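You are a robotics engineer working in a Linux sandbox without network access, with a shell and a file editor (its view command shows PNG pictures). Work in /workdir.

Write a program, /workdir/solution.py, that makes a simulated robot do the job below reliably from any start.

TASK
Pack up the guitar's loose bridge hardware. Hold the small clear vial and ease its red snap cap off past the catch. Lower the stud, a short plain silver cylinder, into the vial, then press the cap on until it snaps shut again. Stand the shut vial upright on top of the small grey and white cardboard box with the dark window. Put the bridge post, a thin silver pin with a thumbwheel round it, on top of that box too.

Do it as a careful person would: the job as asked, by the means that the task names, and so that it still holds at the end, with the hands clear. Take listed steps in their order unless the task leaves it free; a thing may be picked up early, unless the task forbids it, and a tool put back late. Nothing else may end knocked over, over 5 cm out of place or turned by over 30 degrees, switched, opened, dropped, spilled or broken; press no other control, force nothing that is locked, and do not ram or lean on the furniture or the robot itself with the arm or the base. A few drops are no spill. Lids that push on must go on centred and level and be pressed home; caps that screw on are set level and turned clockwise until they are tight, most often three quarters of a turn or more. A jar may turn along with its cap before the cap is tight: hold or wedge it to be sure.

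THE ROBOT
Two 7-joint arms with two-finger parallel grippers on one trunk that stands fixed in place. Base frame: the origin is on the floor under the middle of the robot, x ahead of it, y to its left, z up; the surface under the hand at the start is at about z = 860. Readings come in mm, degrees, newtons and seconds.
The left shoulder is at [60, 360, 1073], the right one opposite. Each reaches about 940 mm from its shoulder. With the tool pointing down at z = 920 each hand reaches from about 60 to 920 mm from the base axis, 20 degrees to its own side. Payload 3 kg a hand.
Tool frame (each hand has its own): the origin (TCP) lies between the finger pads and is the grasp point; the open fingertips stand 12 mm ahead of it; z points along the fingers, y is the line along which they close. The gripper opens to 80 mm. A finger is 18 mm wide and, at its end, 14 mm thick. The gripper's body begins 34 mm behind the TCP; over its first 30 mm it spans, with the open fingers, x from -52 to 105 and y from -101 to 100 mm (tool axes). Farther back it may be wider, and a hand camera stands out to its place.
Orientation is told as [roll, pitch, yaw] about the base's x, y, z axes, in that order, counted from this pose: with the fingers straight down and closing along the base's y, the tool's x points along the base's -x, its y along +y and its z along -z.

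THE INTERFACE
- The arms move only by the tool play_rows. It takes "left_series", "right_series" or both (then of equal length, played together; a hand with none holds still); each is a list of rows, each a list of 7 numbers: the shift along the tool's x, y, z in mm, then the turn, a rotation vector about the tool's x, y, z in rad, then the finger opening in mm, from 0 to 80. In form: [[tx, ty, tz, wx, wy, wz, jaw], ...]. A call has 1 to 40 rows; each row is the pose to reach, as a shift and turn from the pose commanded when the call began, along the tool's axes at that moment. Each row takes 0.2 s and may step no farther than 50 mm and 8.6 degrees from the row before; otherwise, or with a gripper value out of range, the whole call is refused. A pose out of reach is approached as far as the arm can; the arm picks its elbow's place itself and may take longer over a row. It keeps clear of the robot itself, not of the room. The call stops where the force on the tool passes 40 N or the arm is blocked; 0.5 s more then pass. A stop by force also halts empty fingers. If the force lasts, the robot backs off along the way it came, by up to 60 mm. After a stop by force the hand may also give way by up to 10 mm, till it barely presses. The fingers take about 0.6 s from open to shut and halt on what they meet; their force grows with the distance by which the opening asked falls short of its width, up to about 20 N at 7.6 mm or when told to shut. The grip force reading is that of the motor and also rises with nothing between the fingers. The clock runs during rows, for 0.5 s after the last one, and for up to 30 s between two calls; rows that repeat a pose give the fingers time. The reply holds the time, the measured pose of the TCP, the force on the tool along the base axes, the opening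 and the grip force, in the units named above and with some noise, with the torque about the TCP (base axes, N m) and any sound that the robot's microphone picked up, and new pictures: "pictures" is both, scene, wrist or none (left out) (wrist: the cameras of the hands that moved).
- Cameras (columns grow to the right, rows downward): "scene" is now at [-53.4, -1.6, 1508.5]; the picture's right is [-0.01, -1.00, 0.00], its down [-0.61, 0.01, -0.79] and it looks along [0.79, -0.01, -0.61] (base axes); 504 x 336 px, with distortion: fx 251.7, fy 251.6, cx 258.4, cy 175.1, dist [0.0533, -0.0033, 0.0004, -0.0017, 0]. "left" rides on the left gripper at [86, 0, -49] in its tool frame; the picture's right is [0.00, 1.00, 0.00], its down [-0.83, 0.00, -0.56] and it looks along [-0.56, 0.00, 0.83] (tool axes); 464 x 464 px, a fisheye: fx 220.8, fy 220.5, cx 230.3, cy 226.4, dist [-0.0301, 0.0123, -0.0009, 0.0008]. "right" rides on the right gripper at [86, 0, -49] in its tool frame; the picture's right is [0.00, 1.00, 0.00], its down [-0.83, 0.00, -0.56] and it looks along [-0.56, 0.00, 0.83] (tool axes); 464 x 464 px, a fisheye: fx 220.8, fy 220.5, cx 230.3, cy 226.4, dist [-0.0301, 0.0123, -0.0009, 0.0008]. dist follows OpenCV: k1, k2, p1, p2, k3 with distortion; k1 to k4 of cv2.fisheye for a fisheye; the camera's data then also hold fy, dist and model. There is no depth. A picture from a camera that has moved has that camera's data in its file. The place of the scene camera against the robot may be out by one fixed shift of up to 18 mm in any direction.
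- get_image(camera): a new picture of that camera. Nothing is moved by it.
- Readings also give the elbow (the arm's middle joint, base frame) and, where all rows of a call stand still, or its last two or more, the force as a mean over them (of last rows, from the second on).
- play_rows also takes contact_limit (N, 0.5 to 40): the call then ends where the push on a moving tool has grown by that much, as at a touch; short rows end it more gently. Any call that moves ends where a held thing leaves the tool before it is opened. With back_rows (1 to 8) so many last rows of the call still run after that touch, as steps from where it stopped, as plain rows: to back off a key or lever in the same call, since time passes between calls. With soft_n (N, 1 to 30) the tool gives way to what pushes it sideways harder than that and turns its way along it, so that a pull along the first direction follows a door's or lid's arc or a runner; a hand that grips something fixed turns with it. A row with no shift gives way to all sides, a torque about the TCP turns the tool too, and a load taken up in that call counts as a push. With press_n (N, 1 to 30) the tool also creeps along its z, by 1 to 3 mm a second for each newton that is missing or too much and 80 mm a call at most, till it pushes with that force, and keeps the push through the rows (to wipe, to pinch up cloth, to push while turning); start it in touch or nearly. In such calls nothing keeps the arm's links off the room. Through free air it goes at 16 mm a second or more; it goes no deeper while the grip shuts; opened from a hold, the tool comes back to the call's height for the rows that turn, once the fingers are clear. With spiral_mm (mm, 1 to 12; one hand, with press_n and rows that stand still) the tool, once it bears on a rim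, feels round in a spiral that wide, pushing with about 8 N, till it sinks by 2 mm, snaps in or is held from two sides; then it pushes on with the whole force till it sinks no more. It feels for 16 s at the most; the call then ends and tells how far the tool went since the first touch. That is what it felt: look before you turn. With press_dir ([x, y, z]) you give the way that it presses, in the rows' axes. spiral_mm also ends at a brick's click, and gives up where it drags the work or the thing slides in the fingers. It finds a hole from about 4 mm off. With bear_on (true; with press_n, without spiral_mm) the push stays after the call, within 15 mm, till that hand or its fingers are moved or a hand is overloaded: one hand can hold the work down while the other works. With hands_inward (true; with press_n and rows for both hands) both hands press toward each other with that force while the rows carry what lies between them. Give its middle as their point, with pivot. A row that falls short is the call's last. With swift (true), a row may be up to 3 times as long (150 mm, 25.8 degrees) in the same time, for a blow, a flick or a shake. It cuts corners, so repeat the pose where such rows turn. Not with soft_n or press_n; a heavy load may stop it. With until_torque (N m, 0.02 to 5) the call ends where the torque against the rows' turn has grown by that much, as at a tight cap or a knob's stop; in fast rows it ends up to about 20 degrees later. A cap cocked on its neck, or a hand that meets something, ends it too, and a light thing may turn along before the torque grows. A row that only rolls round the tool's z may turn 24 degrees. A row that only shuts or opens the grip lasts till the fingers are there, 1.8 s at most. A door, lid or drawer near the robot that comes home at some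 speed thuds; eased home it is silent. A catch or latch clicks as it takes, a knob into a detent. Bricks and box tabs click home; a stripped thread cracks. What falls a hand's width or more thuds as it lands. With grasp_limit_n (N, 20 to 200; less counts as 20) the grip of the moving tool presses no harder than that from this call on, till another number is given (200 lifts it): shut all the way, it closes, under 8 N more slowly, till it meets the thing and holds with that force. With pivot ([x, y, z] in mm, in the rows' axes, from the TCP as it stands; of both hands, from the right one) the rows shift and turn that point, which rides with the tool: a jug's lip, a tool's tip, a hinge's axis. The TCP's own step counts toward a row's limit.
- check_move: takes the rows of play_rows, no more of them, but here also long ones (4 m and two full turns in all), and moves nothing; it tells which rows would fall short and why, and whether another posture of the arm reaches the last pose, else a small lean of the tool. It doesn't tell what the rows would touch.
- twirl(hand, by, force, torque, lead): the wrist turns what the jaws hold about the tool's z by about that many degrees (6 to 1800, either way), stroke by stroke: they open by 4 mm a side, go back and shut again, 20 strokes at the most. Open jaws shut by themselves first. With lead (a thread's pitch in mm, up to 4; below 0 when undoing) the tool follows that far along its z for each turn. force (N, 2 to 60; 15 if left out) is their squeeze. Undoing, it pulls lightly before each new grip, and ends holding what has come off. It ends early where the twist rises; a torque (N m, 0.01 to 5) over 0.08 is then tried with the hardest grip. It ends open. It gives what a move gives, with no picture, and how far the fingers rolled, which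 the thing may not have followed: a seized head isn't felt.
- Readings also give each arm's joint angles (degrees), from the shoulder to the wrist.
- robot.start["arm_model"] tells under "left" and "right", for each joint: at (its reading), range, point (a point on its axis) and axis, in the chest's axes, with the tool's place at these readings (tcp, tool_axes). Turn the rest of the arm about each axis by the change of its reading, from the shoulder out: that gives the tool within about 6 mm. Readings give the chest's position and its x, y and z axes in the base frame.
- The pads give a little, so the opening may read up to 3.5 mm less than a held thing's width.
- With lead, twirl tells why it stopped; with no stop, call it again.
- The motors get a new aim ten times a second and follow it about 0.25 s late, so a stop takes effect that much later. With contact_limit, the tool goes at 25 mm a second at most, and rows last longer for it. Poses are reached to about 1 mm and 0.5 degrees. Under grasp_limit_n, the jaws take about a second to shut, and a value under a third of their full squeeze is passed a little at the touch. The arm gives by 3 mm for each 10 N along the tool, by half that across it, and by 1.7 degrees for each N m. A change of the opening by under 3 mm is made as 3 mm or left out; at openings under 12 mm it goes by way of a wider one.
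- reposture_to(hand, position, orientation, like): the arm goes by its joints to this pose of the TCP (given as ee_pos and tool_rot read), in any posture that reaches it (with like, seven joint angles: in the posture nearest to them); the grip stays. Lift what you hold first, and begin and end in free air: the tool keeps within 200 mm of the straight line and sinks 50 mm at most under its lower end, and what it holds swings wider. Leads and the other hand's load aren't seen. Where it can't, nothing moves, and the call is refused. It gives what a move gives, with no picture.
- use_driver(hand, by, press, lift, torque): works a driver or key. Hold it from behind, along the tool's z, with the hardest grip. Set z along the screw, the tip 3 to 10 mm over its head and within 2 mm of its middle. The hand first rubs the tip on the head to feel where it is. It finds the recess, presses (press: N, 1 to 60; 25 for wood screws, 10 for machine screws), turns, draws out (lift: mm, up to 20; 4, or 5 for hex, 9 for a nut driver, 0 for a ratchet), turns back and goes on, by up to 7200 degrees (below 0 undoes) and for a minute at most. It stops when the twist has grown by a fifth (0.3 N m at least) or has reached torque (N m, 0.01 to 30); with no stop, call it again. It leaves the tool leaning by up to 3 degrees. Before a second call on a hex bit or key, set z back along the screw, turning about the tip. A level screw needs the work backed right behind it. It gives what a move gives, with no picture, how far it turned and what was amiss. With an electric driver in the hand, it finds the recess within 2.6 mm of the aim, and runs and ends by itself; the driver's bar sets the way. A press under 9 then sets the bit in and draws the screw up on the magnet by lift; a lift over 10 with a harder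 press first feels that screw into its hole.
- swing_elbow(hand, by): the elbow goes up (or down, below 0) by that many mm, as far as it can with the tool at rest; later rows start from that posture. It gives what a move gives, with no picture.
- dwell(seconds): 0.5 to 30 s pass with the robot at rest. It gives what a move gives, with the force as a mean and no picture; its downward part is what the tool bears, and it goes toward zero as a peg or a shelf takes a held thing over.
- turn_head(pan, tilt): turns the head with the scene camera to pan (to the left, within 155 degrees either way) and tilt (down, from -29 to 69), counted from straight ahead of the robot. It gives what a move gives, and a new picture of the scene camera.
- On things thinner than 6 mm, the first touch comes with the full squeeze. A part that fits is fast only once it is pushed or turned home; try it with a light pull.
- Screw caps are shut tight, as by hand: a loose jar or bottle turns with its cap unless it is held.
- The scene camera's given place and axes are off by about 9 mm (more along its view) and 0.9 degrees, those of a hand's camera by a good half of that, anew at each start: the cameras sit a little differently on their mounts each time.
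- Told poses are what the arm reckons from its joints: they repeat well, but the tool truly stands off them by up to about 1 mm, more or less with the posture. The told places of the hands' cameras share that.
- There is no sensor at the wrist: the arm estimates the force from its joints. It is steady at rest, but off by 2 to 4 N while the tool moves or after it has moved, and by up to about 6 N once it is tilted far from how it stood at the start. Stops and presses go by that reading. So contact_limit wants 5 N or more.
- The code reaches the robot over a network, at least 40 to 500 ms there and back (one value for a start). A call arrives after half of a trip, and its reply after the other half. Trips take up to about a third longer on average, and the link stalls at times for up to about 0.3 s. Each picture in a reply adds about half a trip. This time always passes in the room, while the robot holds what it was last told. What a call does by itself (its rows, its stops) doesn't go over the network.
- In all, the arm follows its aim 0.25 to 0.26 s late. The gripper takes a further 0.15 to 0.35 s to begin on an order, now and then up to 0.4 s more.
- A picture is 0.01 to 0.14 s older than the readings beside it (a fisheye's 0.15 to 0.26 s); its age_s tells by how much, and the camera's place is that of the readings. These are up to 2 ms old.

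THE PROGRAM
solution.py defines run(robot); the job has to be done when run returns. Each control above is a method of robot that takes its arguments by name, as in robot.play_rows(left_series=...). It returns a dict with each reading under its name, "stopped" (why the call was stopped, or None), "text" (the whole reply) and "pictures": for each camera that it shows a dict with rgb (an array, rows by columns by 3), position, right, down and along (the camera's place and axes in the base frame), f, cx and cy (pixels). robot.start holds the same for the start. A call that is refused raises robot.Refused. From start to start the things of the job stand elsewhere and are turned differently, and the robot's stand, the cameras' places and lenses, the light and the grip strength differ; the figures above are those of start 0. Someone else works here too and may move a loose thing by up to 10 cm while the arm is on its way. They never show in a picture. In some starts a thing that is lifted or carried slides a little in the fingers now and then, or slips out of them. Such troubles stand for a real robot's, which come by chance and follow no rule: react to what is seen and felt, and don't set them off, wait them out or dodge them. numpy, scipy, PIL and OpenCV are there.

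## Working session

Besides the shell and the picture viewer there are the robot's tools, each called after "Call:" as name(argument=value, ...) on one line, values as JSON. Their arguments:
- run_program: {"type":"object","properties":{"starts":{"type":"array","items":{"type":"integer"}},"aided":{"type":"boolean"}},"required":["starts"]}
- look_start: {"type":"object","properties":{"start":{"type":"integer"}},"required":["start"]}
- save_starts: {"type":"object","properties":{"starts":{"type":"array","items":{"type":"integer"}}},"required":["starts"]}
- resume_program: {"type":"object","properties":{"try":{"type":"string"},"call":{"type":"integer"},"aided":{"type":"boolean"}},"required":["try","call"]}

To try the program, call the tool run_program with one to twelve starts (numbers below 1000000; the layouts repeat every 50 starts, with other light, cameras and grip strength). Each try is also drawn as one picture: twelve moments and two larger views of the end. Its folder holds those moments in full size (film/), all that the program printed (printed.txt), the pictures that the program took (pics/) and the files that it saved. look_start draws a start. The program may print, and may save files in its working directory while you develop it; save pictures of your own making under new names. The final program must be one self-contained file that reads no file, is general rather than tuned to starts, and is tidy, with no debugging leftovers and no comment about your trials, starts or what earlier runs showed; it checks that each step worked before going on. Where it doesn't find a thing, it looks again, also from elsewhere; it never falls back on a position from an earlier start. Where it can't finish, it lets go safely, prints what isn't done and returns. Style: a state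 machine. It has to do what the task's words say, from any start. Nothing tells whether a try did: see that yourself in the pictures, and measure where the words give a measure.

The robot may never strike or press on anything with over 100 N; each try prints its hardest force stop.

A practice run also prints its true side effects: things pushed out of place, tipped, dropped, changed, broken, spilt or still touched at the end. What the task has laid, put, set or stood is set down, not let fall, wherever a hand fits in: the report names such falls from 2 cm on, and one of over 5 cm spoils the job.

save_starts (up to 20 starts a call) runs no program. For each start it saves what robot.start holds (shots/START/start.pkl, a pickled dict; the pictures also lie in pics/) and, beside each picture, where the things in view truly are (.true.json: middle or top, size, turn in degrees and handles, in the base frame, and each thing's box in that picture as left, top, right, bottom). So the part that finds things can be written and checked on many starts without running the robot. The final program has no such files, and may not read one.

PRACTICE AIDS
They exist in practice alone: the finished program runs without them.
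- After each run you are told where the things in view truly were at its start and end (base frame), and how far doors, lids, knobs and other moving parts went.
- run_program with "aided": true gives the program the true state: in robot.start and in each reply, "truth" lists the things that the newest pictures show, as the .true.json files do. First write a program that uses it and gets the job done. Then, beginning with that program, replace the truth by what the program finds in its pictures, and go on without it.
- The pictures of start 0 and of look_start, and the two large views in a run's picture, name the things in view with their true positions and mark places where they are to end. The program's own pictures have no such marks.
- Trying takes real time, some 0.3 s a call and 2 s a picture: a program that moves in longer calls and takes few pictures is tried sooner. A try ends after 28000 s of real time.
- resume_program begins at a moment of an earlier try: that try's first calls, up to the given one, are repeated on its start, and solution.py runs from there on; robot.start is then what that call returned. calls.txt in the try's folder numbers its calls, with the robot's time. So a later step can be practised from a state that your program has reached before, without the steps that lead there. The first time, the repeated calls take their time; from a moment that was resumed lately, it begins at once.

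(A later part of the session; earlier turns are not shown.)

```bash
cd /workdir/dev; sed -n 420,830p sol.py
```

```text
    """From 0 to 1: how nearly two grasps put the fingers in the same places."""
    turn = math.sin(math.radians(grasp.yaw - other.yaw))
    shift = grasp.shift * heading(grasp.yaw) - other.shift * heading(other.yaw)
    return 0.5 * math.exp(-(turn / 0.35) ** 2 - (np.linalg.norm(shift) / 5) ** 2)


def stud_shows(view, cap_top):
    """Whether the stud's highlights and shades, rather than an even grey, show down in the open vial."""
    centre = cap_top - (VIAL_HEIGHT - STUD_HEIGHT) * UP
    grid = level_grid(centre, 6, 0.5)
    light = view.sample(grid).mean(-1)[np.linalg.norm(grid - centre, axis=-1) < 6]
    dark, bright = np.percentile(light + 10, [8, 98])
    return bright > 1.6 * dark


def locate_box(view, around, reach):
    """The middle of the box's top and the yaw of its long side, or None."""
    place, yaws = at_height(around, BENCH + BOX_HEIGHT), np.arange(0, 360, 6.0)
    for step in (2.5, 1.0):
        score, place, index = best_fit(view, place, reach, step, print_cue, [box_stencil(yaw, step, 75) for yaw in yaws])
        yaw, yaws, reach = yaws[index], yaws[index] + np.arange(-5, 6), 6
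    return (place, yaw) if score > 0.5 else None


def free_spot(view, wanted, limit_y):
    """The place short of limit_y with bare bench all round it that lies nearest to the wanted one."""
    step = 2.0
    grid = level_grid(wanted, 170, step)
    bare = (clutter(view, view.sample(grid), step) < 0.5) & view.sees(grid)
    room = cv2.distanceTransform(np.pad(bare, 1).astype(np.uint8), cv2.DIST_L2, 5)[1:-1, 1:-1] * step
    merit = np.minimum(room, 60) - 0.25 * np.linalg.norm(grid - wanted, axis=-1) - 1000 * (grid[..., 1] > limit_y)
    return grid[np.unravel_index(np.argmax(merit), merit.shape)]


def cap_top_under(view, axis_place):
    """The height of the top of a cap that stands on the upright line through that place, or None."""
    fits = []
    for z in np.arange(axis_place[2] - 12, axis_place[2] + 12, 0.5):
        middle = at_height(axis_place, z - 6)
        stencil = part_stencil(cap_parts(UP), view.eye - middle, 0.5, 28)
        fits.append((best_fit(view, middle, 0, 0.5, red_cue, [stencil])[0], z))
    score, top = max(fits)
    return top if score > 0.35 else None


# ---------------------------------------------------------------- the robot

class Setback(Exception):
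    """A step didn't work; the argument says how."""


class Link:
    """The robot's controls, with the newest readings and the sounds heard since the list was last cleared."""

    def __init__(self, robot):
        self.robot, self.readings, self.sounds = robot, dict(robot.start), []

    def call(self, control, **arguments):
        try:
            reply = getattr(self.robot, control)(**arguments)
        except self.robot.Refused as refusal:
            raise Setback(f"{control} was refused: {refusal}") from None
        self.readings.update(reply)
        self.sounds += re.findall(r"heard: (.*)", reply["text"])
        return reply

    def has_heard(self, sound):
        return any(sound in line for line in self.sounds)


class Hand:
    """One arm. Its pose is a place, a yaw that is counted through whole turns, and a tilt."""

    def __init__(self, link, name):
        self.link, self.name = link, name
        self.side = 1 if name == "left" else -1
        self.shoulder = np.array([60.0, 360.0 * self.side])
        self.mount, self.jaw = MOUNT, self.gap
        self.holds, self.hang = None, 0.0   # the kind of thing in the fingers, and how far it reaches below the TCP
        self.yaw = self.tilt = 0.0
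        self.read_angles()

    @property
    def tcp(self):
        return np.array(self.link.readings[self.name + "_ee_pos"], float)

    @property
    def tool(self):
        turn = Rotation.from_euler("xyz", self.link.readings[self.name + "_tool_rot"], degrees=True)
        return turn.as_matrix() @ orientation(0, 0)

    @property
    def gap(self):
        return self.link.readings[self.name + "_finger_gap"]

    @property
    def push(self):
        """The upward force on the tool."""
        return self.link.readings[self.name + "_wrist_force"][2]

    @property
    def slipped(self):
        return self.holds is not None and self.gap < min(self.holds.width, self.holds.length) - 6

    def read_angles(self):
        tool = self.tool
        self.yaw += (math.degrees(math.atan2(-tool[0, 1], tool[1, 1])) - self.yaw + 180) % 360 - 180
        self.tilt = math.degrees(math.atan2(-tool[:, 2] @ heading(self.yaw), -tool[2, 2]))

    def bearing(self, place):
        return math.degrees(math.atan2(place[1] - self.shoulder[1], place[0] - self.shoulder[0]))

    def reaches(self, place, margin=0.0):
        return apart(place, self.shoulder) < REACH - margin

    def lean(self, place):
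        """The outward tilt that it takes to reach the place."""
        return float(np.clip((apart(place, self.shoulder) - REACH) / 4, 0, 40))

    def yaws(self, place, yaw, period, wanted=None):
        """The yaws, a period apart, that the wrist can take there, the nearest to the wanted or present one first."""
        options = yaw % period + np.arange(-360, 360, period)
        turns = self.side * (options - self.bearing(place))
        wanted = self.yaw if wanted is None else wanted
        return sorted(options[(turns > -197) & (turns < 107)], key=lambda option: abs(option - wanted))

    def play(self, rows, **options):
        """Plays the rows and tells whether they ended at a touch; any other stop is a setback."""
        series = [[float(value) for value in (*row, self.jaw)] for row in rows]
        stopped = self.link.call("play_rows", **{self.name + "_series": series}, **options)["stopped"]
        if self.slipped or "left the tool" in (stopped or ""):
            self.link.call("dwell", seconds=1.5)
            if self.slipped:
                raise Setback(f"the {self.holds.name} slipped out of the {self.name} hand")
        elif stopped and "contact_limit" not in options:
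            raise Setback(f"the {self.name} hand was stopped: {stopped}")
        return bool(stopped)

    def move(self, place=None, yaw=None, tilt=None, jaw=None, step=None):
        """Goes straight to the pose; what is left out stays as it is."""
        goal = np.array([*(self.tcp if place is None else place),
                         self.yaw if yaw is None else yaw, self.tilt if tilt is None else tilt])
        self.jaw = self.jaw if jaw is None else jaw
        step = step or (14 if self.holds else 40)
        while True:
            start, tool = np.array([*self.tcp, self.yaw, self.tilt]), self.tool
            way = goal - start
            count = math.ceil(max(np.linalg.norm(way[:3]) / step, np.linalg.norm(way[3:]) / 7, 1))
            poses = [start + way * min(k / count, 1) for k in range(1, min(count + 1, 40) + 1)]
            rows = [[*(pose[:3] - start[:3]) @ tool,
                     *Rotation.from_matrix(tool.T @ orientation(*pose[3:])).as_rotvec()] for pose in poses]
            try:
                stopped = self.play(rows)
                self.yaw, self.tilt = poses[-1][3:]
            finally:
                self.read_angles()
            if stopped:
                continue
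            if np.linalg.norm(self.tcp - poses[-1][:3]) > 8 or abs([self.yaw, self.tilt] - poses[-1][3:]).max() > 4:
                raise Setback(f"the {self.name} hand fell short of {goal.round()}")
            if count <= 40:
                return

    def settle(self, place):
        """Moves to the place, and makes up in damped steps for what the arm misses it by."""
        for _ in range(4):
            miss = place - self.tcp
            if np.linalg.norm(miss) > 0.6:
                self.move(self.tcp + miss * (1 if np.linalg.norm(miss) > 2 else 0.6), step=15)

    def lift(self, by, step=15.0, **options):
        """Moves straight up, or down; tells whether it ended at a touch."""
        count = min(math.ceil(abs(by) / step) or 1, 40)
        return self.play([[*(UP * by * k / count) @ self.tool, 0, 0, 0] for k in range(1, count + 1)], **options)

    def sink_to(self, z, step=5.0, limit=7.0):
        """Feels its way down to that height; tells the height of a touch, if there was one, and backs off from it."""
        if self.tcp[2] < z + 1 or not self.lift(z - self.tcp[2], step, contact_limit=limit):
            return None
        height = self.tcp[2]
        self.lift(1.8, 2)
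        return height

    def lower_onto(self, z, early, late):
        """Sinks to a touch that is expected at height z, slowly over the last stretch."""
        return self.sink_to(z + early) or self.sink_to(z - late, 1, 5)

    def set_jaw(self, jaw):
        self.jaw = jaw
        self.play([[0] * 6] * 3)

    def grip(self, kind, hang):
        """Shuts the fingers and tells whether the gap is that of the thing; if not, they open again."""
        opening = self.jaw
        self.set_jaw(0)
        if min(kind.width, kind.length) - 4 < self.gap < min(math.hypot(kind.width, kind.length) + 2, opening - 3):
            self.holds, self.hang = kind, hang
        else:
            self.set_jaw(opening)
        return self.holds is kind

    def release(self, by=12.0):
        self.holds = None
        self.set_jaw(self.gap + by)

    def swing(self, place, yaw, tilt):
        """Carries a load to the place on a bow round the shoulder, which keeps it off the near side of the bench."""
        if apart(self.tcp, place) > 250:
            near, far = sorted(apart(point, self.shoulder) for point in (self.tcp, place))
            out = min(far, (near + far) / 2 + 50) * heading(self.bearing((self.tcp + place) / 2))
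            self.move(at_height(self.shoulder, place[2]) + out, (self.yaw + yaw) / 2)
        self.move(place, yaw, tilt)

    def travel(self, place, yaw, tilt=0.0, jaw=None):
        """Goes to the place or, where that is among the things on the bench, to just over them."""
        clear = CLEAR + self.hang if self.holds else HOVER
        goal = at_height(place, max(place[2], clear))
        far = self.holds and apart(place, self.tcp) > 100
        if self.tcp[2] < clear - 3 or far:
            self.move(at_height(self.tcp, clear))
        if far:
            self.swing(at_height(place, clear), yaw, tilt)
        if not far or goal[2] > clear:
            self.move(goal, yaw, tilt, jaw)

    def look(self):
        picture = self.link.call("get_image", camera=self.name)["pictures"][self.name]
        return View(picture, self.tcp, self.tool, self.gap, self.mount)

    def look_down_on(self, place, height, yaw=None):
        """A picture from over the place, with the TCP at that height over the bench."""
        def stand(option):
            return at_height(place, BENCH + height) + 70 * heading(option)

        def fits(option):
            there = stand(option)
            return (option in self.yaws(there, option, 15) and self.reaches(there, 0.2 * height)
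                    and apart(there, self.shoulder) > 270)

        wanted = self.yaw if yaw is None else yaw
        best = next(filter(fits, self.yaws(place, wanted, 15, wanted)), None)
        if best is not None:
            self.travel(stand(best), best)
        else:
            bearing = self.bearing(place)
            farthest = at_height(self.shoulder, BENCH + height) + REACH * heading(bearing)
            self.travel(farthest, bearing - 180 * self.side, 25)
        return self.look()

    def sweep(self):
        """Pictures from the same poses each time, on two bows that cover the ways along which loads are carried."""
        views = []
        for out, bearings in ((690, range(0, 56, 11)), (530, range(55, 24, -15))):
            for bearing in bearings:
                self.travel(at_height(self.shoulder, BENCH + 150) + out * heading(bearing), bearing + 180, 0, 80)
                views.append(self.look())
        return views

    def calibrate(self, centre):
        """Finds the camera's place on the tool, with different ground behind the fingers each time."""
        views = []
        for shift, yaw in ((0, 0), (40, 25), (0, 50)):
            self.move(centre + shift * heading(0), -self.side * yaw, 0, 80)
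            views.append(self.look())
        mount = mount_from_fingers(views)
        if np.linalg.norm(mount - MOUNT) > 18:
            raise Setback(f"the {self.name} camera doesn't show the fingers where they should be")
        self.mount = mount


# ---------------------------------------------------------------- the job

class Job:
    """The state machine: each state does one step, checks it and returns the next state."""

    SETBACKS = 10               # in a row, with nothing gripped in between
    VISITS = 25                 # of any one state
    AIMS = (0.0, 2.5, -2.5)     # tried in turn over the vial, along the line on which no finger centres it

    def __init__(self, robot):
        self.link = Link(robot)
        self.left, self.right = Hand(self.link, "left"), Hand(self.link, "right")
        self.opened = self.vial_set = self.post_set = False
        self.packed = False     # whether the stud is in the vial; None while that is in doubt
        self.places = {}        # where each thing was last seen, put down or lost
        self.lost = set()       # the things that have fallen and not been gripped since
        self.failed = []        # the grasps that have failed since the last good one
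        self.setbacks = 0       # how many there have been since then
        self.misses = Counter()  # how often the stud and the cap have missed the vial
        self.baseline = None    # a sweep from before anything was moved
        self.box = None         # the middle of its top and its yaw
        self.cap_offset = None  # while the vial is in the vice: the top of its cap, from the left hand's TCP
        self.sighting = None    # of the thing that is being taken
        self.carrier = None     # the hand that is bringing it to the shared spot
        self.turn = 0.0         # that hand's yaw less the thing's

    def run(self):
        state, visits = self.prepare, Counter()
        while state:
            visits[state.__name__] += 1
            if self.setbacks > self.SETBACKS or (visits[state.__name__] > self.VISITS and state != self.recover):
                return self.give_up()
            try:
                state = state()
            except Setback as setback:
                print(f"{state.__name__}: {setback}")
                self.setbacks += 1
                state = self.recover
        print("The job is done.")

    # -- finding

    def make_way_for(self, hand, place):
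        """Takes the other hand aside, unless it is the vice and far enough from the place."""
        other = self.left if hand is self.right else self.right
        aside = np.array([440, 600 * other.side, BENCH + 220])
        if other is self.left and self.cap_offset is not None:
            if apart(other.tcp, place) < 330 and apart(other.tcp, VICE) < 200:
                other.move(VICE + [0, 330, 0])
        elif apart(other.tcp, aside) > 20:
            other.travel(aside, 0.0)

    def hand_for(self, place):
        """The right hand, unless the place is far to the left and the left hand is free."""
        far = place[1] > SHARED[1] and not self.right.reaches(place, 40)
        hand = self.left if far and self.cap_offset is None else self.right
        self.make_way_for(hand, place)
        return hand

    def lose(self, kind, near):
        self.places[kind.name] = at_height(near, BENCH)
        self.lost.add(kind.name)

    def find(self, kind, home, half):
        """Looks where the thing last was, at what has changed, and then from several sides round its home."""
        known = self.places.get(kind.name)
        sighting = known is not None and kind.name not in self.lost and self.close_look(kind, known)
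        if known is not None:
            sighting = sighting or self.search_changes(kind, known) or self.survey(kind, known, half)
        for centre in [home, home + [90, 90, 0], home - [0, 130, 0], SHARED + [60, 220, 0]]:
            sighting = sighting or self.survey(kind, centre, half)
        if not sighting:
            raise Setback(f"the {kind.name} isn't to be seen")
        self.places[kind.name] = sighting.place
        return sighting

    def survey(self, kind, centre, half):
        """One picture of the bench round centre, and a close look at the likeliest things in it."""
        view = self.hand_for(centre).look_down_on(centre, 120 + 0.45 * half)
        for guess in likely_sightings(view, kind, centre, half, 0.6)[:2]:
            sighting = self.close_look(kind, guess.place)
            if sighting:
                return sighting
        return None

    def close_look(self, kind, place):
        """Confirms a guess from straight above, following the thing if it has moved."""
        for _ in range(3):
            hand = self.hand_for(place)
            if not hand.reaches(place, -130):
                return None
            view = hand.look_down_on(place, 98 + 15 * (kind is VIAL))
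            found = [s for s in likely_sightings(view, kind, place, 120, kind.least + 0.5) if s.score > kind.least]
            if not found:
                return None
            if apart(found[0].place, place) < 30:
                return found[0]
            place = found[0].place
        return None

    def search_changes(self, kind, fell_at):
        """Finds a fallen thing, also on or among others, as what is new since the first sweep."""
        self.make_way_for(self.right, VICE)
        pairs = self.baseline, self.right.sweep()
        others = [place for name, place in self.places.items() if name != kind.name and name not in self.lost]
        changes = [(score - apart(place, fell_at) / 1500, place) for score, place in changed_places(*pairs, kind)
                   if all(apart(place, other) > 20 + (place[2] - BENCH) / 3 for other in others)]
        if not changes:
            return None
        place = max(changes, key=lambda pair: pair[0])[1]
        view = self.hand_for(place).look_down_on(place, place[2] - BENCH + 85)
        sighting = identify(view, kind, place, 6)
        on_bench = abs(place[2] - BENCH - sighting.rest.top) < 12
        if on_bench and sighting.score > kind.least and is_alone(sighting):
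            return sighting
        rises = range(-4, 17, 4) if kind.cue is red_cue else [0]
        sighting = max((identify(view, kind, place, 4, top=place[2] + rise) for rise in rises), key=lambda s: s.score)
        if kind is VIAL:
            return sighting._replace(yaw=changed_way(*pairs, sighting.place, 12, 42) + 180)
        if sighting.score < 0.7 * kind.least:
            return sighting._replace(place=at_height(place, sighting.place[2]))
        return sighting

    def find_box(self, height, yaw):
        """Notes where the box is, and returns the picture that shows it."""
        right = self.right
        centre = self.box[0] if self.box else at_height(right.shoulder + [660, 110], BENCH)
        for shift, rise in ((0, 0), (0, 50), (120, 50), (-120, 50)):
            over = centre + shift * heading(90)
            view = right.look_down_on(over, height + rise, yaw)
            box = locate_box(view, over, 250)
            if box:
                self.box = box[0], box[1] % 180 - 180
                return view
        raise Setback("the box isn't to be seen")

    # -- handling

    def take(self, kind, home, half, then):
        """Finds the thing and takes it with the right hand, or goes to the state that makes this possible."""
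        right = self.right
```

```bash
cd /workdir/dev; sed -n 830,1300p sol.py
```

```text
        right = self.right
        sighting = self.sighting = self.find(kind, home, half)
        rest, place = sighting.rest, sighting.place
        if not sighting.sure or self.hand_for(place) is self.left or right.lean(place) > 14:
            return self.bring_round
        if rest.name != "upright" and kind is not POST:
            askew = rest is not UPTURNED and (sighting.yaw - TIP_YAW + 15) % (360 if kind is VIAL else 180) > 30
            return self.bring_round if askew or apart(place, SHARED) > 80 else self.tip_up
        if self.pick(right, sighting, self.grasps(right, sighting)).shift and kind is not POST:
            self.carrier, self.turn = right, 0.0
            return self.set_aside
        return then

    def grasps(self, hand, sighting):
        """Ways to take a thing: first those with room for the fingers, across it and unlike the ones that failed."""
        kind, place, lies = sighting.kind, sighting.place, sighting.rest.name == "lying"
        outward, tilt = hand.bearing(place) - 188 * hand.side, hand.lean(place)
        wanted = outward if tilt or kind is STUD else sighting.yaw + 180 if lies else hand.yaw
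        grasps, costs = [], []
        for yaw in hand.yaws(place, sighting.yaw if lies else wanted, 15):
            across, along = abs(heading(yaw - sighting.yaw if lies else 0)[:2])
            off = abs(yaw - wanted) if tilt else abs((yaw - wanted + 180) % 360 - 180)
            for shift, play in ((0, 19), (0, 10), (4, 10), (-4, 10)):
                grasps.append(Grasp(yaw, tilt, shift, across * kind.width + along * kind.length + play))
                costs.append(0.15 * along + across * along + 0.2 * (play < 19) + 0.01 * abs(shift)
                             + off / 2000 + (tilt > 0) * (off / 60) ** 4)
        costs = costs + crowding(sighting, grasps)
        for _ in range(5):
            likeness = [sum(alike(grasp, other) for other in self.failed) for grasp in grasps]
            yield grasps[np.argmin(costs + np.array(likeness))]

    def pick(self, hand, sighting, grasps):
        """Tries grasps till the fingers get down round the thing, grips it and returns the grasp."""
        for grasp in grasps:
            self.failed.append(grasp)
            if self.straddle(hand, sighting, grasp):
                if not hand.grip(sighting.kind, sighting.rest.grip):
                    break
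                self.failed, self.setbacks = [], 0
                self.lost.discard(sighting.kind.name)
                return grasp
        raise Setback(f"the fingers didn't get round the {sighting.kind.name}")

    def straddle(self, hand, sighting, grasp):
        """Looks once more from just above the thing and feels its way down; tells whether it got low enough."""
        kind, rest = sighting.kind, sighting.rest
        grip = sighting.place[2] - rest.height + rest.grip
        from_above = sighting.sure and rest.name == "lying" and not grasp.tilt
        over = at_height(sighting.place, grip + 35) + (70 if from_above else 0) * heading(grasp.yaw)
        hand.travel(over, grasp.yaw, grasp.tilt, grasp.opening)
        if not from_above and hand.sink_to(over[2]):
            return False
        if sighting.sure:
            closer = identify(hand.look(), kind, sighting.place, 8, [rest])
            if closer.score < 0.8 * kind.least:
                self.failed.pop()
                raise Setback(f"the {kind.name} is no longer where it was")
            if from_above or not sighting.view or apart(closer.place, sighting.place) < 3.5:
                sighting = closer       # a slanting look is misled by a thing that stands on a thin sheet
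        hand.settle(at_height(middle_of(sighting) + grasp.shift * heading(grasp.yaw), hand.tcp[2]))
        if (sighting.sure and grasp.tilt < 20) or rest.grip > 30:
            return (hand.lower_onto(grip, 4, 0) or grip) < grip + 5
        touch = hand.lower_onto(grip, 10, 7)
        if touch is None:
            hand.lift(2, 2)
        return (touch or grip) < grip + (5 if sighting.sure else 25)

    def set_down(self, hand, place, yaw, tilt):
        """Stands what the hand holds on the surface at that place and lets go."""
        kind, height = hand.holds, place[2] + hand.hang
        hand.travel(at_height(place, height + 25), yaw, tilt)
        if hand.lower_onto(height, 12, hand.hang - 7) is None:
            raise Setback(f"nothing bears the {kind.name}")
        hand.release()
        self.places[kind.name] = place
        hand.lift(max(hand.hang, 30))

    @property
    def cap_top(self):
        return self.left.tcp + self.cap_offset

    def go_over_vice(self, height, aim=0.0):
        """Brings the right hand, from its own side, to that height over the top of the vial."""
        left, right = self.left, self.right
        if apart(right.tcp, self.cap_top) > 30:
            right.travel(VICE + self.cap_offset + ENTRY + height * UP, VICE_YAW, right.tilt if right.holds else 0)
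            if apart(left.tcp, VICE) > 30:
                left.move(VICE, -90, -90)
            right.move(self.cap_top + height * UP)
        right.settle(self.cap_top + [0, aim, height])

    def leave_vice(self):
        right = self.right
        if self.cap_offset is not None and apart(right.tcp, self.cap_top) < 100:
            height = max(self.cap_top[2] + 20, right.tcp[2])
            right.move(at_height(right.tcp, height))
            right.move(at_height(self.cap_top + ENTRY, height))

    def grip_cap_in_vice(self):
        """Sees how high the cap stands and grips it with the fingertips clear of the vial's shoulder."""
        right = self.right
        if right.holds:
            right.release(20)
        self.go_over_vice(15)
        top = cap_top_under(right.look(), self.cap_top)
        if top is None:
            self.opened = True
            self.lose(CAP, VICE)
            raise Setback("the cap isn't on the vial")
        self.cap_offset[2] = min(top - self.left.tcp[2], self.cap_offset[2] + 1)
        right.set_jaw(40)
        right.settle(at_height(self.cap_top, top - CAP_HEIGHT + FINGER))
        if not right.grip(CAP, FINGER):
            raise Setback("the fingers didn't get round the cap")
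        self.lost.discard(CAP.name)

    def leave_vial_to_right(self, kind):
        self.right.holds, self.right.hang, self.cap_offset = kind, kind.rests[0].grip, None
        self.left.release(25)
        self.withdraw_left()

    def withdraw_left(self):
        self.left.move(self.left.tcp + [0, 130, 0])
        self.left.move(self.left.tcp + [0, 80, 70], 0, 0)

    def aim_for(self, kind):
        return self.AIMS[self.misses[kind.name] % len(self.AIMS)]

    def missed_vial(self, kind):
        """Backs off; once every aim has been tried, the thing is to be put down and taken afresh."""
        self.right.lift(15)
        self.misses[kind.name] += 1
        if not self.aim_for(kind):
            self.carrier, self.turn = self.right, 0.0
        return Setback(f"the {kind.name} missed the vial")

    def check_shut(self):
        if not self.opened and self.link.has_heard("pop"):
            raise Setback("the cap has popped off")

    def check_vial(self, view):
        top = self.places[VIAL.name] + VIAL_HEIGHT * UP
        if identify(view, VIAL, top - 6 * UP, 10, VIAL.rests[:1], top[2]).score < VIAL.least:
            self.vial_set = False
            self.lose(VIAL, top)
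            raise Setback("the vial doesn't stand on the box")

    # -- the states

    def prepare(self):
        self.left.calibrate(np.array([520, 300, BENCH + 220]))
        self.make_way_for(self.right, SHARED)
        self.right.calibrate(np.array([520, -100, BENCH + 220]))
        self.find_box(220, 190)
        self.baseline = self.right.sweep()
        return self.take_vial

    def take_vial(self):
        then = self.stand_vial if self.packed and not self.opened else self.hand_over
        return self.take(OPEN_VIAL if self.opened else VIAL, SHARED, 260, then)

    def hand_over(self):
        left, right = self.left, self.right
        below = right.hang - 14
        self.check_shut()
        right.travel(at_height(VICE, BENCH), VICE_YAW)
        left.move(VICE + [0, 230, 50], -90, -90, 50)
        right.move(VICE + below * UP)
        left.move(VICE + [0, 60, 0])
        left.settle(right.tcp - below * UP)
        if not left.grip(right.holds, 14):
            raise Setback("the left fingers didn't get round the vial")
        self.cap_offset = at_height(right.tcp - left.tcp, VIAL_HEIGHT - 14)
        self.places.pop(right.holds.name)
        right.release(20)
        return self.resume()

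    def open_vial(self):
        self.grip_cap_in_vice()
        self.opened = True
        self.right.lift(16, 1.5)
        if self.right.push < -8:
            self.opened = False
            raise Setback("the cap didn't come off")
        return self.resume()

    def park_cap(self):
        self.leave_vice()
        spot = free_spot(self.right.look(), SHARED - [0, 60, 0], VICE[1] + ENTRY[1])
        self.set_down(self.right, spot, VICE_YAW, 0)
        return self.resume()

    def take_stud(self):
        self.leave_vice()
        return self.take(STUD, self.box[0], 200, self.insert_stud)

    def insert_stud(self):
        right = self.right
        self.go_over_vice(22, self.aim_for(STUD))
        seated = self.cap_top[2] - CAP_HEIGHT + FINGER - 3
        touch = right.lower_onto(seated, 12, 1)
        if touch is not None and touch > seated + 3:
            raise self.missed_vial(STUD)
        self.packed, self.places[STUD.name] = None, VICE
        right.release(9)
        return self.check_stud

    def check_stud(self):
        right = self.right
        self.go_over_vice(60)
        right.move(self.cap_top + [0, 55, 60])
        self.packed = stud_shows(right.look(), self.cap_top)
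        self.leave_vice()
        if not self.packed:
            self.lose(STUD, self.places.get(STUD.name, VICE))
            raise Setback("the stud isn't in the vial")
        self.places.pop(STUD.name, None)
        self.lost.discard(STUD.name)
        return self.take_cap

    def take_cap(self):
        self.leave_vice()
        known = self.places[CAP.name]
        if CAP.name in self.lost or self.setbacks or apart(self.left.tcp, VICE) > 30:
            return self.take(CAP, SHARED, 260, self.shut_vial)
        parked = Sighting(CAP, CAP.rests[0], at_height(known, BENCH + 6), 0, 1, None, True)
        self.pick(self.right, parked, [Grasp(VICE_YAW, 0, 0, 44)])
        return self.shut_vial

    def shut_vial(self):
        right = self.right
        self.go_over_vice(14, self.aim_for(CAP))
        self.link.sounds.clear()
        free = right.push
        for step in [6] + [2] * 13:
            right.lift(-step, 1)
            if self.link.has_heard("snap") or right.push - free > 24:
                break
        right.lift(max(right.push - free, 0) * 0.45, 2)
        if not self.link.has_heard("snap"):
            raise self.missed_vial(CAP)
        self.opened = False
        self.places.pop(CAP.name, None)
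        self.link.sounds.clear()
        return self.take_back

    def take_back(self):
        if not self.right.holds or self.right.tcp[2] > self.cap_top[2] + 6:
            self.grip_cap_in_vice()
        self.check_shut()
        self.leave_vial_to_right(VIAL)
        return self.stand_vial

    def stand_vial(self):
        right = self.right
        self.check_shut()
        self.find_box(150, right.yaws(self.box[0], self.box[1] + 90, 180, 0)[0])
        self.check_shut()
        middle, way = self.box
        self.set_down(right, middle + 38 * heading(way), right.yaws(middle, way + 90, 180, 0)[0], 0)
        self.vial_set = True
        self.check_vial(right.look_down_on(middle, 170))
        return self.resume()

    def take_post(self):
        return self.take(POST, np.array([540, 290, BENCH]), 260, self.put_post)

    def put_post(self):
        right = self.right
        middle, way = self.box
        yaw = right.yaws(middle, way, 360)[0]
        right.travel(middle - 105 * heading(way), yaw, right.tilt)
        right.move(at_height(right.tcp, BENCH + 130))
        before = right.look()
        middle, way = self.box = locate_box(before, middle, 120) or self.box
        way = way % 180 - 180
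        place = middle - 35 * heading(way)
        self.set_down(right, place, yaw, right.tilt)
        right.travel(before.tcp, yaw, right.tilt)
        after = right.look()
        self.post_set = change(before, after, level_grid(place + 6 * UP, 20, 0.75), 0.75).mean() > 0.02
        self.check_vial(after)
        if not self.post_set:
            self.lose(POST, place)
            raise Setback("the post isn't on the box")
        return None

    def bring_round(self):
        """Takes up a thing that is out of the right hand's way, or lies badly, to bring it to the shared spot."""
        hand = self.hand_for(self.sighting.place)
        self.make_way_for(hand, SHARED)
        self.pick(hand, self.sighting, self.grasps(hand, self.sighting))
        self.carrier, self.turn = hand, hand.yaw - self.sighting.yaw
        return self.set_aside

    def set_aside(self):
        """Puts that thing down, turned so that it can be tipped up if it lies."""
        hand = self.carrier
        self.leave_vice()
        self.make_way_for(hand, SHARED)
        periods = (15,) if hand.holds is POST else (360, 180) if hand.holds is VIAL else (180,)
        yaw = next(yaw for period in periods for yaw in hand.yaws(SHARED, TIP_YAW + self.turn, period))
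        hand.travel(SHARED + 60 * heading(yaw), yaw, hand.tilt)
        self.set_down(hand, free_spot(hand.look(), SHARED, SHARED[1] + 60), yaw, hand.tilt)
        self.carrier = None
        return self.resume()

    def tip_up(self):
        """Gives a thing a quarter turn round the line along which the fingers close."""
        right, sighting = self.right, self.sighting
        kind = sighting.kind
        yaw = TIP_YAW if sighting.rest is UPTURNED else right.yaws(SHARED, sighting.yaw, 180, TIP_YAW)[0]
        self.pick(right, sighting, [Grasp(yaw, TIP_FROM, 0, kind.width + 19)])
        self.carrier, self.turn = right, 0.0
        right.hang = 30 if kind.length > 30 else 21
        place = at_height(right.tcp, BENCH)
        right.lift(35)
        right.move(tilt=TIP_TO)
        if right.lower_onto(BENCH + right.hang, 12, 10) is None:
            raise Setback(f"nothing bears the {kind.name}")
        right.release()
        right.lift(35)
        self.places[kind.name], self.carrier = place, None
        return self.resume()

    def recover(self):
        """Notes what has come off or slipped, and draws the hands back from the bench."""
        if not self.opened and self.link.has_heard("pop"):
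            self.note_pop()
        for hand in (self.right, self.left):
            if hand.slipped:
                self.note_slip(hand)
            if not hand.holds and hand.jaw == 0:
                hand.release(20)
            if hand.tcp[2] < HOVER - 5:
                hand.lift(HOVER - hand.tcp[2])
        if self.cap_offset is None and self.left.tilt < -45:
            self.withdraw_left()
        return self.resume()

    # -- setbacks

    def note_pop(self):
        """The cap has come off unasked: it is in the right hand or has fallen, and the vial is in the vice or has."""
        right = self.right
        self.opened, self.vial_set = True, False
        self.places.pop(VIAL.name, None)
        self.lost.discard(VIAL.name)
        if right.holds:
            right.holds, right.hang = CAP, FINGER
        else:
            self.lose(CAP, right.tcp)
        if self.cap_offset is None:
            self.lose_open_vial(right.tcp)

    def note_slip(self, hand):
        """What slips right over the vial may have landed in it or on it."""
        kind, hand.holds, self.carrier = hand.holds, None, None
        if hand is self.left and self.cap_offset is not None:
            kind, self.cap_offset = OPEN_VIAL if self.opened else VIAL, None
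        elif self.cap_offset is not None and apart(hand.tcp, self.cap_top) < 25:
            if kind is CAP:
                self.opened = False
                self.link.sounds.clear()
            else:
                self.packed = None
        if kind is OPEN_VIAL:
            self.lose_open_vial(hand.tcp)
        else:
            self.lose(kind, hand.tcp)

    def lose_open_vial(self, near):
        self.lose(OPEN_VIAL, near)
        if self.packed:
            self.packed, self.places[STUD.name] = None, near
            self.lost.add(STUD.name)

    def resume(self):
        """The state that follows from what is done and what is held."""
        holds = self.right.holds
        if not self.baseline:
            return self.prepare
        if self.carrier:
            return self.set_aside
        if self.vial_set:
            return None if self.post_set else self.put_post if holds else self.take_post
        if holds is CAP and self.opened and (self.cap_offset is None or not self.packed):
            return self.park_cap
        if self.cap_offset is None:
            if not holds:
                return self.take_vial
            return self.stand_vial if self.packed and not self.opened else self.hand_over
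        if not self.opened:
            return self.take_back if self.packed else self.open_vial
        if self.packed is None:
            return self.check_stud
        if self.packed:
            return self.shut_vial if holds else self.take_cap
        return self.insert_stud if holds else self.take_stud

    def give_up(self):
        """Puts down what the hands hold, and tells what is left to do."""
        try:
            for hand in (self.right, self.left):
                if hand.holds and not hand.slipped and (hand is self.right or self.cap_offset is None):
                    self.carrier = hand
                    self.set_aside()
            if self.cap_offset is not None:
                kind = OPEN_VIAL if self.opened else VIAL
                self.go_over_vice(20)
                self.right.set_jaw(45)
                self.right.settle(self.cap_top + (kind.rests[0].grip - VIAL_HEIGHT) * UP)
                if self.right.grip(kind, 0):
                    self.leave_vial_to_right(kind)
                    self.carrier = self.right
                    self.set_aside()
        except Setback as setback:
            print(f"give_up: {setback}")
        steps = {"open the vial": self.opened or self.packed,
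                 "put the stud in": self.packed,
                 "shut the vial": self.packed and not self.opened,
                 "stand the vial on the box": self.vial_set,
                 "put the post on the box": self.post_set}
        print("Not done:", ", ".join(step for step, done in steps.items() if not done))


def run(robot):
    Job(robot).run()
```

```bash
cd /workdir/dev; cat lv.sh; cat shim.py; cat x_drop.py; cat db.py; cat build.py; ls ../runs | tail -8
```

```text
#!/bin/bash
# compact log view: lv.sh log [from-regex]
awk -v pat="${2:-FAULT}" '$0~pat{p=1} p' $1 | grep -E "^(STATE|SETBACK|FAULT|RESULT)|changed |found|straddle|heard|stopped in.*limit at 40" | grep -vE "STATE (recover|take_|bring_round|set_aside)" | sed -E 's/ +/ /g; s/np.float64//g; s/the fingers didn.t get round/NOGRIP/; s/straddle (stud|cap|vial|post)/str/; s/\| stopped in.*limit at 40.*/ F40/; s/stops so far.* N//' | cut -c1-${3:-135}


# ================================================================ development only
import pickle as _pk, time as _time, traceback as _tb
_N = {'cap': 'red vial cap', 'vial': 'fret wire vial', 'stud': 'tailpiece stud', 'post': 'bridge post', 'box': 'bridge box'}
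_T, _S = {}, {'n': 0, 'calls': 0, 'f': None, 'state': '', 'job': None, 'shown': {}}
np.set_printoptions(suppress=True, precision=1, linewidth=200)
def _log(*a):
    if _S['f'] is None: _S['f'] = open('log.txt', 'w')
    print(*a, file=_S['f']); _S['f'].flush()
_call = Link.call
def _call2(self, control, **kw):
    r = _call(self, control, **kw); _S['calls'] += 1
    for x in r.get('truth') or []: _T[x['name']] = x
    if control == 'play_rows':
        h = 'left' if 'left_series' in kw else 'right'
        ex = ' | '.join(l for l in r['text'].split('\n') if not l.startswith(('t:', 'left_', 'right_', 'chest', 'head pan', 'left joints', 'right joints')))
        _log(f"    #{_S['calls']} t{r['t']:.0f} {h[0]} n{len(kw[h+'_series'])}", np.array(r[h + '_ee_pos']), np.array(r[h + '_tool_rot']), 'F', np.array(r[h + '_wrist_force']), 'gap', r[h + '_finger_gap'], 'J7', r[h + '_joint angles'][6], 'cl' if 'contact_limit' in kw else '', ex[:140])
    elif 'heard' in r['text']: _log('    heard', re.findall('heard: (.*)', r['text']))
    return r
Link.call = _call2
_look = Hand.look
def _look2(self):
    v = _look(self); r = self.link.readings; pic = dict(r['pictures'][self.name]); pic.update(p=self.tcp, R=self.tool, gap=self.gap, truth=r.get('truth'), hand=self.name, mount=self.mount)
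    tag = f"{_S['n']:02d}_{_S['state']}"; _S['n'] += 1; _pk.dump(pic, open(tag + '.pkl', 'wb')); s = ''
    for k, n in _N.items():
        t = _T.get(n)
        if t and _S['shown'].get(k) != (t['centre'], t['yaw'], t['tilt']):
            _S['shown'][k] = (t['centre'], t['yaw'], t['tilt']); s += f" {k}{_S['shown'][k]}"
    _log(f"  #{_S['calls']} look", tag, self.name, s); return v
Hand.look = _look2
def _err(s):
    t = _T.get(_N[{'vial':'cap','open vial':'vial'}.get(s.kind.name,s.kind.name)])
    if not t: return ''
    c = np.array(t['centre'])
    if s.kind.name == 'post' and s.rest.name == 'lying': c = c - 6.8 * heading(t['yaw'])
    return f"err {(s.place - c)[:2]} yaw {s.yaw} dyaw {(s.yaw - t['yaw'] + 180) % 360 - 180:.0f}"
_ident = identify
def identify(view, kind, near, *a, **k):
    s = _ident(view, kind, near, *a, **k); _log('      ident', kind.name, s.rest.name, s.place, f'{s.score:.2f}', _err(s)); return s
_spots = likely_spots
def likely_spots(*a, **k):
    r = _spots(*a, **k); _log('      spots', [round(float(x[0]), 2) for x in r[:5]]); return r
def _wrap(name):
    f = globals()[name]
    def g(*a, **k):
        r = f(*a, **k); _log('     ', name, r); return r
    globals()[name] = g
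for _n in ('locate_box', 'free_spot', 'cap_top_under', 'mount_from_fingers', 'changed_way', 'is_alone', 'stud_shows'): _wrap(_n)
_cp = changed_places
def changed_places(*a):
    r = _cp(*a); _log('      changed', [(round(float(x), 2), p.round().astype(int).tolist()) for x, p in sorted(r, key=lambda q: -q[0])[:4]]); return r
_str = Job.straddle
def _str2(self, hand, s, g):
    r = _str(self, hand, s, g); _log('      straddle', s.kind.name, s.rest.name, 'sure' if s.sure else 'UNSURE', np.array(g), r, hand.tcp); return r
Job.straddle = _str2
def _state(name):
    f = getattr(Job, name)
    def g(self, *a):
        _S['state'] = name; _log('STATE', name)
        try: return f(self, *a)
        except Setback as e: _log('SETBACK', e); raise
    g.__name__ = name; setattr(Job, name, g)
for _n in re.findall(r'def (\w+)\(self\)', _SRC_STATES): _state(_n)
_run = run
def run(robot):
    for x in robot.start.get('truth') or []: _T[x['name']] = x
    try: _run(robot)
    except Exception: _log(_tb.format_exc()); raise

# drop test: carries a thing to random points of its usual path, drops it, and lets the program recover it
import os as _os
_seed = int(re.search(r'start(\d+)', _os.getcwd())[1])
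class _Done(Exception): pass
def _drive(job, state, until):
    job.setbacks = 0; n = 0; msgs = []
    while state and state.__name__ != until:
        n += 1
        if job.setbacks > 5 or n > 22: return False, msgs
        try: state = state()
        except Setback as e: msgs.append(f'{state.__name__}:{str(e)[:34]}'); job.setbacks += 1; state = job.recover
    return True, msgs
def _drop(job, a, b, u, name):
    r = job.right; z = CLEAR + r.hang
    near, far = sorted(apart(p, r.shoulder) for p in (a, b))
    mid = at_height(r.shoulder, z) + min(far, (near + far) / 2 + 50) * heading(r.bearing((a + b) / 2))
    a, b = at_height(a, z), at_height(b, z)
    p, q, w = (a, mid, 2 * u) if u < 0.5 else (mid, b, 2 * u - 1)
    way = unit(q - p); at = p + (q - p) * w
    r.travel(at - 28 * way, r.yaws(at, _rng.uniform(60, 160), 360)[0], r.lean(at))
    rows = [[*map(float, (way * 14 * k) @ r.tool), 0, 0, 0, r.gap + 5] for k in range(1, 5)]
    job.link.call('play_rows', right_series=rows); job.link.call('dwell', seconds=2.0)
    job.link.call('play_rows', right_series=[[0, 0, 0, 0, 0, 0, 0]] * 3)
    _log('FAULT', name, r.tcp); return r.tcp
_rng = np.random.default_rng(_seed + PLAN[0])
def run(robot):
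    for x in robot.start.get('truth') or []: _T[x['name']] = x
    job = Job(robot); state = job.prepare
    try:
        for name, until in (('vial0', 'hand_over'), ('stud', 'insert_stud'), ('cap', 'shut_vial'), ('vial', 'stand_vial'), ('post', 'put_post')):
            if not any(PLAN[1].get(k) for k in ['vial0', 'stud', 'cap', 'vial', 'post'][['vial0', 'stud', 'cap', 'vial', 'post'].index(name):]): return
            ok, msgs = _drive(job, state, until)
            if not ok: print('FAIL before', name, msgs); return
            if name == 'stud': home = job.right.tcp
            for i in range(PLAN[1].get(name, 0)):
                a, b = {'vial0': (SHARED, VICE), 'stud': (job.box[0] + [49, 52, 0], VICE + ENTRY), 'cap': (SHARED - [0, 60, 0], VICE + ENTRY), 'vial': (VICE, job.box[0]), 'post': (SHARED, job.box[0])}[name]
                try: at = _drop(job, a, b, _rng.uniform(0.02, 0.98), name)
                except Setback: at = job.right.tcp; _log('FAULT natural', at)
                t0, c0 = job.link.readings['t'], _S['calls']
                _S['first'] = None
                ok, msgs = _drive(job, job.recover, until)
                line = f"{name} {'ok' if ok else 'FAIL'} #{c0} from {at[:2].round()} -> {_S['first']} {job.link.readings['t'] - t0:.0f}s {msgs[:3]}"
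                _log('RESULT', line)
                if not ok: print(line); return
            state = getattr(job, until)
    except Exception: _log(_tb.format_exc()); raise
_sc = Job.search_changes
def _sc2(self, kind, at):
    r = _sc(self, kind, at); t = _T.get(_N[{'open vial': 'vial', 'vial': 'cap'}.get(kind.name, kind.name)])
    if _S.get('first') is None and t: _S['first'] = (t['centre'], t['tilt'])
    if r: _log('      found', r.rest.name, r.place, r.yaw, f'{r.score:.2f}', 'sure' if r.sure else 'UNSURE', _err(r))
    return r
Job.search_changes = _sc2
import sys,subprocess
open('/workdir/dev/x_f.py','w').write('\nPLAN='+sys.argv[1]+'\n'+open('/workdir/dev/x_drop.py').read())
subprocess.run(['python3','/workdir/dev/build.py','/workdir/dev/x_f.py'])
import sys,re
s=open('/workdir/dev/sol.py').read()
if len(sys.argv)>1 and sys.argv[1]=='final': open('/workdir/solution.py','w').write(s); sys.exit()
st=s[s.index('    # -- the states'):s.index('    # -- setbacks')]
names='\n'.join(f'def {n}(self)' for n in re.findall(r'def (\w+)\(self\)',st))
extra=open(sys.argv[1]).read() if len(sys.argv)>1 else ''
open('/workdir/solution.py','w').write(s+f'\n_SRC_STATES={names!r}\n'+open('/workdir/dev/shim.py').read()+extra)
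017_start15
017_start16
018_start17
018_start18
018_start19
019_start19
019_start20
019_start21
```

```bash
cd /workdir/dev; ls ../runs/019_start19 | head -80; ./lv.sh ../runs/019_start19/log.txt | tail -90
```

```text
00_prepare.pkl
01_prepare.pkl
02_prepare.pkl
03_prepare.pkl
04_prepare.pkl
05_prepare.pkl
06_prepare.pkl
07_prepare.pkl
08_prepare.pkl
09_prepare.pkl
100_take_vial.pkl
101_take_vial.pkl
102_take_vial.pkl
103_take_vial.pkl
104_take_vial.pkl
105_take_vial.pkl
106_take_vial.pkl
107_take_vial.pkl
108_take_vial.pkl
109_take_vial.pkl
10_prepare.pkl
110_take_vial.pkl
111_take_vial.pkl
112_take_vial.pkl
113_take_vial.pkl
114_take_vial.pkl
115_take_vial.pkl
116_take_vial.pkl
117_take_vial.pkl
118_take_vial.pkl
119_take_vial.pkl
11_prepare.pkl
120_set_aside.pkl
121_take_vial.pkl
122_take_vial.pkl
123_stand_vial.pkl
124_stand_vial.pkl
125_take_post.pkl
126_take_post.pkl
127_bring_round.pkl
128_take_post.pkl
129_take_post.pkl
12_prepare.pkl
130_take_post.pkl
131_take_post.pkl
132_take_post.pkl
133_take_post.pkl
134_take_post.pkl
135_take_post.pkl
136_take_post.pkl
137_take_post.pkl
138_bring_round.pkl
139_take_post.pkl
13_prepare.pkl
140_take_post.pkl
141_take_post.pkl
142_take_post.pkl
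143_take_post.pkl
144_take_post.pkl
145_take_post.pkl
146_take_post.pkl
147_take_post.pkl
148_take_post.pkl
149_bring_round.pkl
14_prepare.pkl
150_take_post.pkl
151_take_post.pkl
152_take_post.pkl
153_take_post.pkl
154_take_post.pkl
155_take_post.pkl
156_take_post.pkl
157_take_post.pkl
158_take_post.pkl
159_take_post.pkl
15_prepare.pkl
160_bring_round.pkl
161_take_post.pkl
162_take_post.pkl
163_take_post.pkl
FAULT vial0 [512.8 186.4 986.3]
 changed []
 str upright sure [205. 0. 0. 43.] True [549.7 151.1 911.2]
RESULT vial0 ok #52 from [513. 186.] -> ([551.0, 151.0, 902.0], 0) 42s []
FAULT vial0 [513.1 186.1 985.9]
 changed [(0.32, [538, 160, 898])]
 found upright [543.9 155.8 902. ] 0 0.72 sure err [ 0.9 -0.2] yaw 0 dyaw -50
 str upright sure [235.3 0. 0. 43. ] True [541.7 153.8 910.6]
RESULT vial0 ok #88 from [513. 186.] -> ([543.0, 156.0, 902.0], 0) 40s []
STATE hand_over
STATE open_vial
 #133 t188 r n11 [ 531.7 170. 1058.8] [-0.4 -0.1 90.3] F [-0.2 -0.2 0. ] gap 22.8 J7 -42.7 heard: pop
STATE park_cap
 #139 t201 r n20 [538.3 44.8 875.9] [ 0.1 -0.1 90.3] F [-0.8 0.6 1.2] gap 22.8 J7 -53.0 cl stopped in row 15 (right hand): the force on
 str upright sure [202.2 6.5 0. 33. ] True [ 846. -160.8 879.5]
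STATE insert_stud
STATE check_stud
 str upright sure [90. 0. 0. 44.] True [537.8 45.1 874.4]
STATE shut_vial
 #190 t282 r n2 [ 531.7 170.8 1040.8] [-0.1 -0.4 90. ] F [-2.7 -1.7 9. ] gap 22.7 J7 -43.8 heard: snap
FAULT vial [745.3 -73.7 985.7]
 changed [(0.37, [738, -40, 898])]
 found upright [735.5 -38.4 908. ] 275 0.73 UNSURE err [0.5 0.6] yaw 275 dyaw -58
 str upright UNSURE [160.1 0. 0. 43. ] True [735.6 -38.1 917.4]
 #234 t360 r n40 [480.6 94.4 913.3] [ 0.3 -0.3 64.8] F [-0.4 -0.3 1.2] gap 22.8 J7 -22.5 cl stopped in row 11 (right hand): the force o
 str upright sure [64.8 0. 0. 43. ] True [481. 95.8 910.8]
RESULT vial ok #200 from [745. -74.] -> ([735.0, -39.0, 906.0], 0) 70s []
FAULT vial [709.3 13.3 986.1]
 changed [(0.53, [686, 34, 898])]
 found upright [686.4 35.6 908. ] 280 0.80 UNSURE err [0.4 0.6] yaw 280 dyaw 35
 str upright UNSURE [204.8 0. 0. 43. ] True [687. 36.1 916.3]
 #284 t438 r n40 [479.1 91.8 912.4] [ -0.3 -0.2 104.5] F [0.3 0.3 0.2] gap 22.7 J7 -59.2 cl stopped in row 12 (right hand): the force o
 str upright sure [119.4 0. 0. 43. ] True [477.4 94.6 910.3]
RESULT vial ok #252 from [709. 13.] -> ([686.0, 35.0, 906.0], 0) 69s []
FAULT vial [ 796.4 -211.7 985.9]
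 changed [(0.4, [780, -182, 928])]
 found upright [ 785. -181.4 938. ] 230 0.66 UNSURE err [-0. -0.4] yaw 230 dyaw 78
 str upright UNSURE [205.1 0. 0. 43. ] True [ 785.1 -181.4 946.7]
 #335 t525 r n40 [480.4 92.4 913.4] [ 0. -0.1 155.1] F [0.1 1.1 0.7] gap 23.4 J7 -107.7 cl stopped in row 10 (right hand): the force on
 str upright sure [155.1 0. 0. 43. ] True [478. 93.1 911.8]
RESULT vial ok #303 from [ 796. -212.] -> ([785.0, -181.0, 935.0], 0) 71s []
FAULT vial [628.2 83.8 986.4]
 changed [(0.57, [600, 104, 898])]
 found upright [600.4 106.3 902. ] 0 0.73 sure err [0.4 0.3] yaw 0 dyaw -72
 str upright sure [204.8 0. 0. 43. ] True [598.9 105.3 911. ]
RESULT vial ok #355 from [628. 84.] -> ([600.0, 106.0, 902.0], 0) 38s []
FAULT natural [598.9 105. 955.7]
 changed [(0.57, [600, 104, 898])]
 found upright [600.4 105.7 902. ] 0 0.71 sure err [0.4 0.7] yaw 0 dyaw -58
 str upright sure [205.1 0. 0. 43. ] True [599. 104.3 911.1]
RESULT vial ok #385 from [599. 105.] -> ([600.0, 105.0, 902.0], 0) 43s []
FAULT vial [ 780.5 -167.9 985.8]
 changed [(0.47, [770, -134, 898])]
 found upright [ 771. -133.4 908. ] 280 0.71 UNSURE err [ 2. -0.4] yaw 280 dyaw -61
 str upright UNSURE [-80.1 0. 0. 43. ] True [ 771.2 -133.8 917.3]
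 #457 t713 r n40 [480.5 91. 917. ] [ 0. -0.5 -179.9] F [-0.7 0.9 0.9] gap 23.0 J7 -133.1 cl stopped in row 8 (right hand): the force on
 str upright sure [179.9 0. 0. 43. ] True [478.2 92.2 911.1]
RESULT vial ok #422 from [ 780. -168.] -> ([769.0, -133.0, 902.0], 0) 80s []
STATE stand_vial
 #480 t750 r n40 [ 812.8 -245.2 944.2] [ 0. 0.1 23.2] F [-1.3 -0.6 0.6] gap 23.2 J7 -24.1 cl stopped in row 12 (right hand): the force 
 str lying sure [-40. 0. 0. 34.] True [665.7 342.1 875.3]
SETBACK the post slipped out of the left hand
 changed [(0.63, [632, 200, 868]), (0.43, [806, -240, 893]), (0.42, [808, -202, 883]), (0.21, [796, -156, 938])]
 found upright [632.4 200.6 861.8] 0 0.64 sure err [ 0.4 -1.4] yaw 0 dyaw -137
 str upright sure [ 0.1 0. 0. 34. ] True [633.6 200.2 875. ]
SETBACK NOGRIP the post
 changed [(0.61, [630, 200, 868]), (0.44, [806, -240, 893]), (0.43, [808, -202, 883]), (0.24, [810, -286, 873])]
 found upright [628.9 200.2 861.8] 0 0.65 sure err [-0.1 -1.8] yaw 0 dyaw -151
 str upright sure [-45. 0. 0. 34.] True [631.1 199.5 875.3]
SETBACK NOGRIP the post
 changed [(0.6, [630, 200, 868]), (0.45, [806, -240, 893]), (0.42, [808, -202, 883]), (0.27, [340, 344, 903])]
 found upright [629.4 200.6 861.8] 0 0.65 sure err [ 0.4 -0.4] yaw 0 dyaw -171
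 str upright sure [45.1 0. 0. 34. ] True [631.8 201.2 875.3]
SETBACK NOGRIP the post
 changed [(0.59, [630, 200, 868]), (0.44, [806, -240, 893]), (0.43, [808, -202, 883]), (0.28, [340, 340, 903])]
 found upright [629.5 199.6 861.8] 0 0.67 sure err [-0.5 -1.4] yaw 0 dyaw -169
 str upright sure [-90.2 0. 0. 34. ] True [630.8 197.5 875.4]
SETBACK NOGRIP the post
 changed [(0.6, [630, 200, 868]), (0.43, [806, -240, 893]), (0.4, [808, -202, 883]), (0.23, [798, -168, 923])]
 found upright [629.4 199.6 861.8] 0 0.69 sure err [ 0.4 -1.4] yaw 0 dyaw -175
 str upright sure [-15.2 0. 0. 34. ] True [629.9 199.3 875. ]
SETBACK the post slipped out of the left hand
 changed [(0.6, [630, 198, 868]), (0.45, [808, -240, 893]), (0.43, [808, -202, 883]), (0.28, [340, 330, 903])]
 found upright [627.9 198.1 861.8] 0 0.66 sure err [-0.1 -0.9] yaw 0 dyaw -165
```

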